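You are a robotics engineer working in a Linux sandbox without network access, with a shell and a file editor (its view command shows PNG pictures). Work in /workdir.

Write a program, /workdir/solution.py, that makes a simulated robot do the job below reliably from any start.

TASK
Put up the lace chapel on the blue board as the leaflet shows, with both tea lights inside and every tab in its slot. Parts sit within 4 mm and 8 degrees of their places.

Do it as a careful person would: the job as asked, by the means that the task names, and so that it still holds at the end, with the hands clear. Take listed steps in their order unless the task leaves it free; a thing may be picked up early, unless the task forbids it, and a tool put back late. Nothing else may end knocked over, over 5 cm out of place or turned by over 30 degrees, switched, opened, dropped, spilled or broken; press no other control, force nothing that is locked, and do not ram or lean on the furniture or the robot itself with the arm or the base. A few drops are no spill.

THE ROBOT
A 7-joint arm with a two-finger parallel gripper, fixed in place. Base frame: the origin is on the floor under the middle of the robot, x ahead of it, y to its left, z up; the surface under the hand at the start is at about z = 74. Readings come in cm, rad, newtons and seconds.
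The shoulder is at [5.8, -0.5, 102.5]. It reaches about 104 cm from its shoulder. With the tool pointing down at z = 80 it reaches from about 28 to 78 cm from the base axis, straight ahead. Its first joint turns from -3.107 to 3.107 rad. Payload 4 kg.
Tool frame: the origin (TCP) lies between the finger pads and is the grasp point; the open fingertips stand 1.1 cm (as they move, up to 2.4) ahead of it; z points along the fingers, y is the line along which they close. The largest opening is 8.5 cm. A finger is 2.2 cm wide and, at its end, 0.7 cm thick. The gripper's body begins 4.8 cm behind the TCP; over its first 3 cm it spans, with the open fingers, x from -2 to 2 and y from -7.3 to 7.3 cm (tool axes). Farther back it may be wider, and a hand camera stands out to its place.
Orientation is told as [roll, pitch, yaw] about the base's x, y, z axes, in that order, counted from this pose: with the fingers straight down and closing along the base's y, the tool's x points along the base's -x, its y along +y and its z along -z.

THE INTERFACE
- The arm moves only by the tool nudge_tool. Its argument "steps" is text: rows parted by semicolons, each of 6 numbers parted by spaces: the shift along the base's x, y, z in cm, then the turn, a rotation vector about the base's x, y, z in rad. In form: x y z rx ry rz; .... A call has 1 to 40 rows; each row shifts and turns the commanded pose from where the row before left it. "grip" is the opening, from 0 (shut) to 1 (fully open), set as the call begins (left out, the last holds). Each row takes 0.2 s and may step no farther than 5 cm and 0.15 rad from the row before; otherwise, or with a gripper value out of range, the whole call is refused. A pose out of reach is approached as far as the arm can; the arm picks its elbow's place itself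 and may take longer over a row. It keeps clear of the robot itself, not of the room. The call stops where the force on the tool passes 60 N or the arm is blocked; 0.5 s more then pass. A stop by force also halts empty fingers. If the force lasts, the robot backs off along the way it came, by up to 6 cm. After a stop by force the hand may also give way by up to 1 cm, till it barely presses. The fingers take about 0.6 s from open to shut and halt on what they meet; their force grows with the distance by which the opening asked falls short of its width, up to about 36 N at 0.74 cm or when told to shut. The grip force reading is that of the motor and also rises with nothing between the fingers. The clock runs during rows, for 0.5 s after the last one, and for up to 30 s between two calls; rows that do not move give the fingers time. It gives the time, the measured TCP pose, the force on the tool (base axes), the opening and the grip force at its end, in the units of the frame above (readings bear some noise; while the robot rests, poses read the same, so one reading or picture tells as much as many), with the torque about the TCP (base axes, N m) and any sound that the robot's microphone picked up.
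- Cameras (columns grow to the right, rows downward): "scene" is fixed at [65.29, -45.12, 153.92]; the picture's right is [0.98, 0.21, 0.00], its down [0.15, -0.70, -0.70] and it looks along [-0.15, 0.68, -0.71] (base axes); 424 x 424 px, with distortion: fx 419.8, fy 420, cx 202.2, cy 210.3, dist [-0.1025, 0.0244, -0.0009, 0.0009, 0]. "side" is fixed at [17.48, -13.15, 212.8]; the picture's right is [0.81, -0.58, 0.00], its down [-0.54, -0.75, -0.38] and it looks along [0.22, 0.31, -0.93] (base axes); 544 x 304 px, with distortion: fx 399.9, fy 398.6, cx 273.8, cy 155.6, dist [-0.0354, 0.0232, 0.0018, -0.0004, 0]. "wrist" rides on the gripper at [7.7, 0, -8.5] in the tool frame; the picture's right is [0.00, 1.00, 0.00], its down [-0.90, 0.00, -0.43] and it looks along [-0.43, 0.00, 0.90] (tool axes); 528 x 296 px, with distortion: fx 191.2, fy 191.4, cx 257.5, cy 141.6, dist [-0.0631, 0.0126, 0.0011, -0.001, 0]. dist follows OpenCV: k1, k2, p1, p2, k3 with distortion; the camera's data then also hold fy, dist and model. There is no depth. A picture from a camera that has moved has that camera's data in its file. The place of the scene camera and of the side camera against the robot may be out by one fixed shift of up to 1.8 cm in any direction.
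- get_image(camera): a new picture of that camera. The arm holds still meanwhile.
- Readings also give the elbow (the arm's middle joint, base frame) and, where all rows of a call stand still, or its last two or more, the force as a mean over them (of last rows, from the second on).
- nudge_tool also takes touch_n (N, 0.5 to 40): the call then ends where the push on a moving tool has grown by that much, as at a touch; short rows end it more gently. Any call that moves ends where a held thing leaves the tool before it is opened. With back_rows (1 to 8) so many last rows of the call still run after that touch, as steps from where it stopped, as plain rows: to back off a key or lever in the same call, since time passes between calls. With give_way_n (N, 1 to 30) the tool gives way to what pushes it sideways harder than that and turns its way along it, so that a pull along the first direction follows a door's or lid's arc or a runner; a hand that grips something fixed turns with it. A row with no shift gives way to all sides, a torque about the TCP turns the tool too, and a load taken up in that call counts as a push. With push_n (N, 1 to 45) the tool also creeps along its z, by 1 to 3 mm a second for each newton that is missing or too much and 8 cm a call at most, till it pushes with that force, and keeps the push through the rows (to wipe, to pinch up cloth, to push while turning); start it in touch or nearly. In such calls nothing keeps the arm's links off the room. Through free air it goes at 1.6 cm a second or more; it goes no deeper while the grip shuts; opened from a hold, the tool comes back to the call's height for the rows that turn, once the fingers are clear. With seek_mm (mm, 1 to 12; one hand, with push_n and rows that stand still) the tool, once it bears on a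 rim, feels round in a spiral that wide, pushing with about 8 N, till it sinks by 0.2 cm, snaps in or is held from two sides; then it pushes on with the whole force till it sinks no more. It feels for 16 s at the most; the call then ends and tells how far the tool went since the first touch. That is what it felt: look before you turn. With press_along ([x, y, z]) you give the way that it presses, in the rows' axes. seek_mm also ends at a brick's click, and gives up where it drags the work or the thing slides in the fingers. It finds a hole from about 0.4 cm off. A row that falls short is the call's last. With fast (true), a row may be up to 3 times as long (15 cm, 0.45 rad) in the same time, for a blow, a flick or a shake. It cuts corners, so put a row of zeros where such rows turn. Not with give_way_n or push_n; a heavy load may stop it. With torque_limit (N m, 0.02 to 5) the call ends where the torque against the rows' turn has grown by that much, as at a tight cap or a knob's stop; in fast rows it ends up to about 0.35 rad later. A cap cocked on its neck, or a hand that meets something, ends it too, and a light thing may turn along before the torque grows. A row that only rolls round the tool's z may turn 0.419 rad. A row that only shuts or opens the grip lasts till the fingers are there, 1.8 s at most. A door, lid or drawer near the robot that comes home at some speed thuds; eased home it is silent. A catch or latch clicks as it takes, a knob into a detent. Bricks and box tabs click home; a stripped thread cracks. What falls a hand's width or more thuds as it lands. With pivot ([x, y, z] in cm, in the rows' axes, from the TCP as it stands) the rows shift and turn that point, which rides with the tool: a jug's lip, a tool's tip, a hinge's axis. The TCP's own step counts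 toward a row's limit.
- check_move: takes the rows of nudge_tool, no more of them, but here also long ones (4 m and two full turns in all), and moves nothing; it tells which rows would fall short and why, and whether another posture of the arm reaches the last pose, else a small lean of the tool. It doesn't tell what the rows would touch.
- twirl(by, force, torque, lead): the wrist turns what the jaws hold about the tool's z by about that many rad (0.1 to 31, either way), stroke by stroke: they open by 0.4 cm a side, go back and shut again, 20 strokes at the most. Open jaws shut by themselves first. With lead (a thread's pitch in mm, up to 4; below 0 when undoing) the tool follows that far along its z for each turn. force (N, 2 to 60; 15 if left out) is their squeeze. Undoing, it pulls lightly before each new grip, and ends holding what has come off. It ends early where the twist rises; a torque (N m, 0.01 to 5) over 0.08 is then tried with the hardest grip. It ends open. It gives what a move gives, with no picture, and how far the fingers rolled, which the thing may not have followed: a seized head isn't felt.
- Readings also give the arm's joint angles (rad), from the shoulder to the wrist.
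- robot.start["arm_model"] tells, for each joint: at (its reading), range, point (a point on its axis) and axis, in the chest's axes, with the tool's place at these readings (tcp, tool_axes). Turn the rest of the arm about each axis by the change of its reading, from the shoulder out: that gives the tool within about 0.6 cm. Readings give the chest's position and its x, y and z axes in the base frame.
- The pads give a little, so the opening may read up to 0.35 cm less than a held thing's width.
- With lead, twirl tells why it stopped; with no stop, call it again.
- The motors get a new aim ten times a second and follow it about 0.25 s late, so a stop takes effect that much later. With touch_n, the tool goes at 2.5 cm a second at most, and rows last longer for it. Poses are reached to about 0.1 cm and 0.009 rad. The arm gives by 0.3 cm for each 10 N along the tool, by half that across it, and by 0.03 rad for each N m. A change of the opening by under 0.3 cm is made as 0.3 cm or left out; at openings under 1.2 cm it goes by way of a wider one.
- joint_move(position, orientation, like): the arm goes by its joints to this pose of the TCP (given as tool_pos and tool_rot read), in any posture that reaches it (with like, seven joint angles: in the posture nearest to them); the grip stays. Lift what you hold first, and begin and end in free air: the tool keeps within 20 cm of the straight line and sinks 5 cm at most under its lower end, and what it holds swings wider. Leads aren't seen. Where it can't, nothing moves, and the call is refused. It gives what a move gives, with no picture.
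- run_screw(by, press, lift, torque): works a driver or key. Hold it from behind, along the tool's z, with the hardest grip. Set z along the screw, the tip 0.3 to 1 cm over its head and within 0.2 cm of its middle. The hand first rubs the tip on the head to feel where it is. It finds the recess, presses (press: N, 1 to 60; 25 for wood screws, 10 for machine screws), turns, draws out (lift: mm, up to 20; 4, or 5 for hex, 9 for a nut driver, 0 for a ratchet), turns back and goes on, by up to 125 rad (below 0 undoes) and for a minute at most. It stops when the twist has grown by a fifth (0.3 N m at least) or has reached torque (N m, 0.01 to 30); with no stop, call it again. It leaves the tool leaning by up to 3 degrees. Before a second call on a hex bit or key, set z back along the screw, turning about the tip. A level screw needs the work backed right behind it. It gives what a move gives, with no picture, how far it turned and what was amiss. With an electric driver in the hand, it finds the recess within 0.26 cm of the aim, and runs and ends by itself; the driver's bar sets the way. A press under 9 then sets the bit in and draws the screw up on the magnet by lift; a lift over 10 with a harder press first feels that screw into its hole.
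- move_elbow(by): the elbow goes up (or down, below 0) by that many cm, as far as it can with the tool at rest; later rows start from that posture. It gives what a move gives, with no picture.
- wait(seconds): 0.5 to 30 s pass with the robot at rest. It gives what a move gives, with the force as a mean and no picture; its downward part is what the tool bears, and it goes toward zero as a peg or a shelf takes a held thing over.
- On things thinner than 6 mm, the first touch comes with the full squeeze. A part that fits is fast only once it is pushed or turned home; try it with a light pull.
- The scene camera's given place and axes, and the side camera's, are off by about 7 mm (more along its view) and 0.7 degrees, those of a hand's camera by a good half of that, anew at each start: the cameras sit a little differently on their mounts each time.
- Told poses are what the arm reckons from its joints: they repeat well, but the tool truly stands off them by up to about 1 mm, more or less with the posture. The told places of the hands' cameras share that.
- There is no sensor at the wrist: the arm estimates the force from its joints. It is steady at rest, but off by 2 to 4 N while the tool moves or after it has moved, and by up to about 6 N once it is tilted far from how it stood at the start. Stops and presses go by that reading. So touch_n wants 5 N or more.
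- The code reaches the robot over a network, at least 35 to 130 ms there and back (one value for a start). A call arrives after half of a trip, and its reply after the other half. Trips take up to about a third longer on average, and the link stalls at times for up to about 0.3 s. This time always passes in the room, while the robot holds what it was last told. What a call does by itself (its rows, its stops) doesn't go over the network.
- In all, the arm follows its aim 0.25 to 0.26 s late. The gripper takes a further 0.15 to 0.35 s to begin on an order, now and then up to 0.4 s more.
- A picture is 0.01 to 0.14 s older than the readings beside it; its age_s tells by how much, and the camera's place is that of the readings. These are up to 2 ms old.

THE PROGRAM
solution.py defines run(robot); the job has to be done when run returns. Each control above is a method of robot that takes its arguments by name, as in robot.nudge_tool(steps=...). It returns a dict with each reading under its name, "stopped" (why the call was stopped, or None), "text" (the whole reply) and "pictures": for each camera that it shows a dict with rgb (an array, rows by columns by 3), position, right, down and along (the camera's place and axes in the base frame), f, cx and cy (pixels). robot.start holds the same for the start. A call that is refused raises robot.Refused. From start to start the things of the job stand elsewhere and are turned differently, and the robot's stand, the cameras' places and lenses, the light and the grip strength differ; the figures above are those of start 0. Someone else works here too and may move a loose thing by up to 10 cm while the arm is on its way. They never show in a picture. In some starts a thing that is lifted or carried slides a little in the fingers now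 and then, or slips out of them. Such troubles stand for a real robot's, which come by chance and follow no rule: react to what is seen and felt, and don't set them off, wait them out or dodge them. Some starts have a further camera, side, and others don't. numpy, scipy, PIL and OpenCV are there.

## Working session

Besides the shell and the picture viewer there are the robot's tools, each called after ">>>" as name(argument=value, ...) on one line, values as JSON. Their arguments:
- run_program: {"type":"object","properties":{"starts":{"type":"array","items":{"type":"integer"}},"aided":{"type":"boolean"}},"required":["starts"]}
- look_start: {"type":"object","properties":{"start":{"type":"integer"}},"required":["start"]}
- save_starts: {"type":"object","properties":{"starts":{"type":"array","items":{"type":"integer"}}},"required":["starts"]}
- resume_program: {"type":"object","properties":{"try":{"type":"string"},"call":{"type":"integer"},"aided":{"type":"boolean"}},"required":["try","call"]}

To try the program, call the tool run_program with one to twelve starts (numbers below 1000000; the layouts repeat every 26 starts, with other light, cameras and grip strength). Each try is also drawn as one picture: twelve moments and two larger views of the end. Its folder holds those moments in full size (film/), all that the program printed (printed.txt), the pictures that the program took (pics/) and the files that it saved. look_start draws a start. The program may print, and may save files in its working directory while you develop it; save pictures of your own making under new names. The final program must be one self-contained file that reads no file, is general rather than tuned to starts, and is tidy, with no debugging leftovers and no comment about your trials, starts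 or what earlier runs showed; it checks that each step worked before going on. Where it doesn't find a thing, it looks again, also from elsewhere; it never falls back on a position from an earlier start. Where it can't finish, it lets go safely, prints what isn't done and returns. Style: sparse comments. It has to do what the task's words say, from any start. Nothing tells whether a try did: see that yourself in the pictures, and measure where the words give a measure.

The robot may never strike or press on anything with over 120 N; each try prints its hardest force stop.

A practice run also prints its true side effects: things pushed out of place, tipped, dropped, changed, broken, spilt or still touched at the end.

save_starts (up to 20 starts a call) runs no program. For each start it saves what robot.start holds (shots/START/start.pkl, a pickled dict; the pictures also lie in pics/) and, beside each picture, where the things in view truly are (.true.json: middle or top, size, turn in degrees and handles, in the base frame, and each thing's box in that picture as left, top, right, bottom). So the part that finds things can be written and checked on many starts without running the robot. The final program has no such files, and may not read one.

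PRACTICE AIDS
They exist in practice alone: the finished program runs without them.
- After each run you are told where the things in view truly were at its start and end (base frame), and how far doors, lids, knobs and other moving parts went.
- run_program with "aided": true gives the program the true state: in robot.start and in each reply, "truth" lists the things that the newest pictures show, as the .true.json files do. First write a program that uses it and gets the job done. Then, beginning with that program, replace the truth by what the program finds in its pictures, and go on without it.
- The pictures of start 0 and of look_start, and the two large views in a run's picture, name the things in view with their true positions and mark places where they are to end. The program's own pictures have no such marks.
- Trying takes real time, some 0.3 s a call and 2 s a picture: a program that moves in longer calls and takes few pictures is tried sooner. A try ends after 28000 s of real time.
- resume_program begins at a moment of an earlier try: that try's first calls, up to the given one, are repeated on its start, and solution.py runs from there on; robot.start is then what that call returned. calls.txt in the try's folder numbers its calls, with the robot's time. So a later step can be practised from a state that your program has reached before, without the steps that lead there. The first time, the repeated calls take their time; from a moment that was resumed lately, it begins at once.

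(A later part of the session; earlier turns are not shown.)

View /workdir/v/a.png

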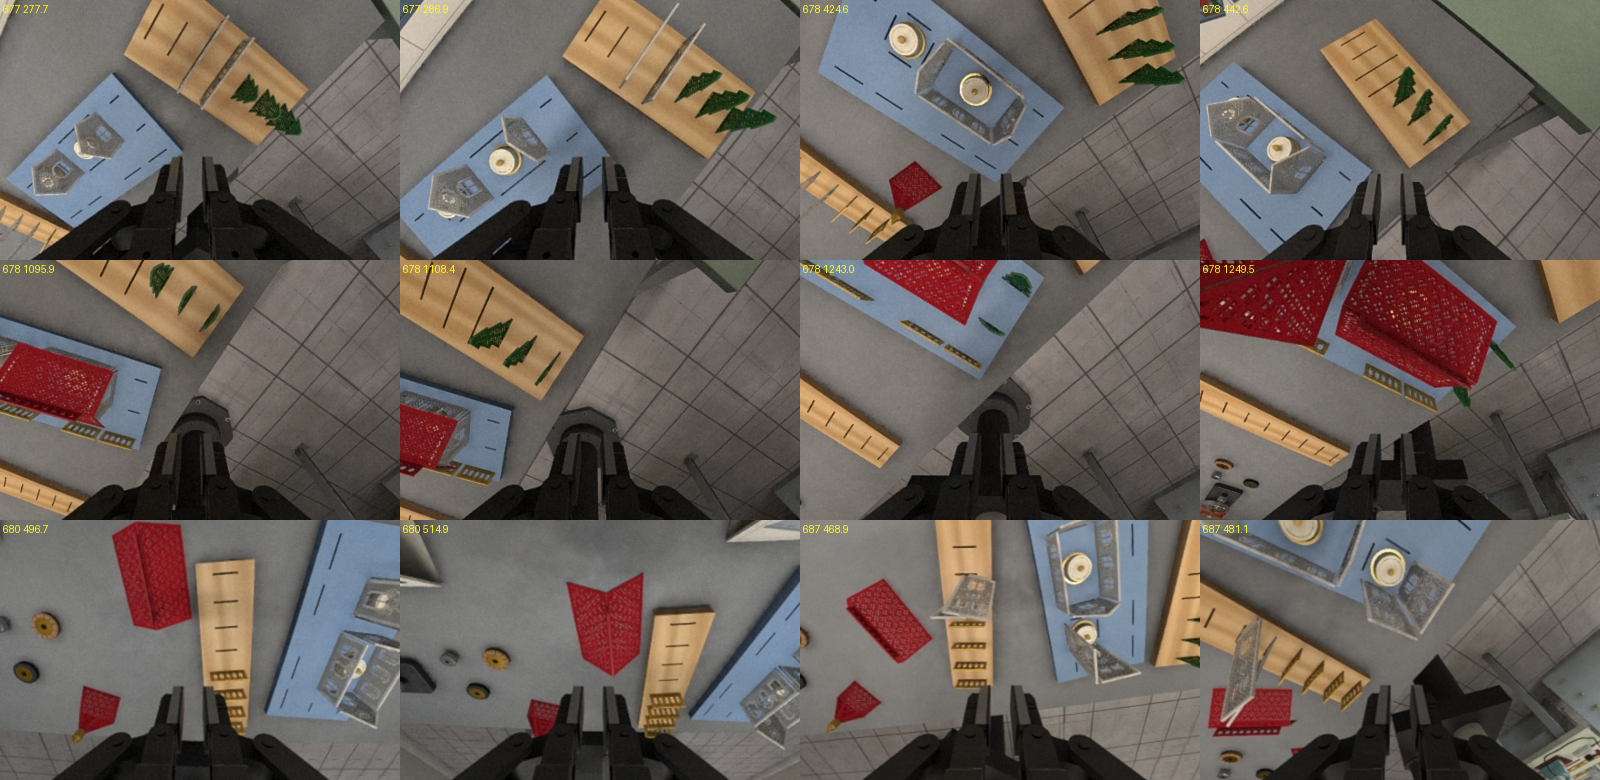

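```bash
cd /workdir && cmp solution.py keep/final_081.py && echo identical && python3 -m py_compile solution.py && echo compiles && wc -l solution.py && grep -nE "open\(|truth|pickle|imwrite|imread|\.save\(" solution.py | head
```

```text
identical
compiles
2009 solution.py
```

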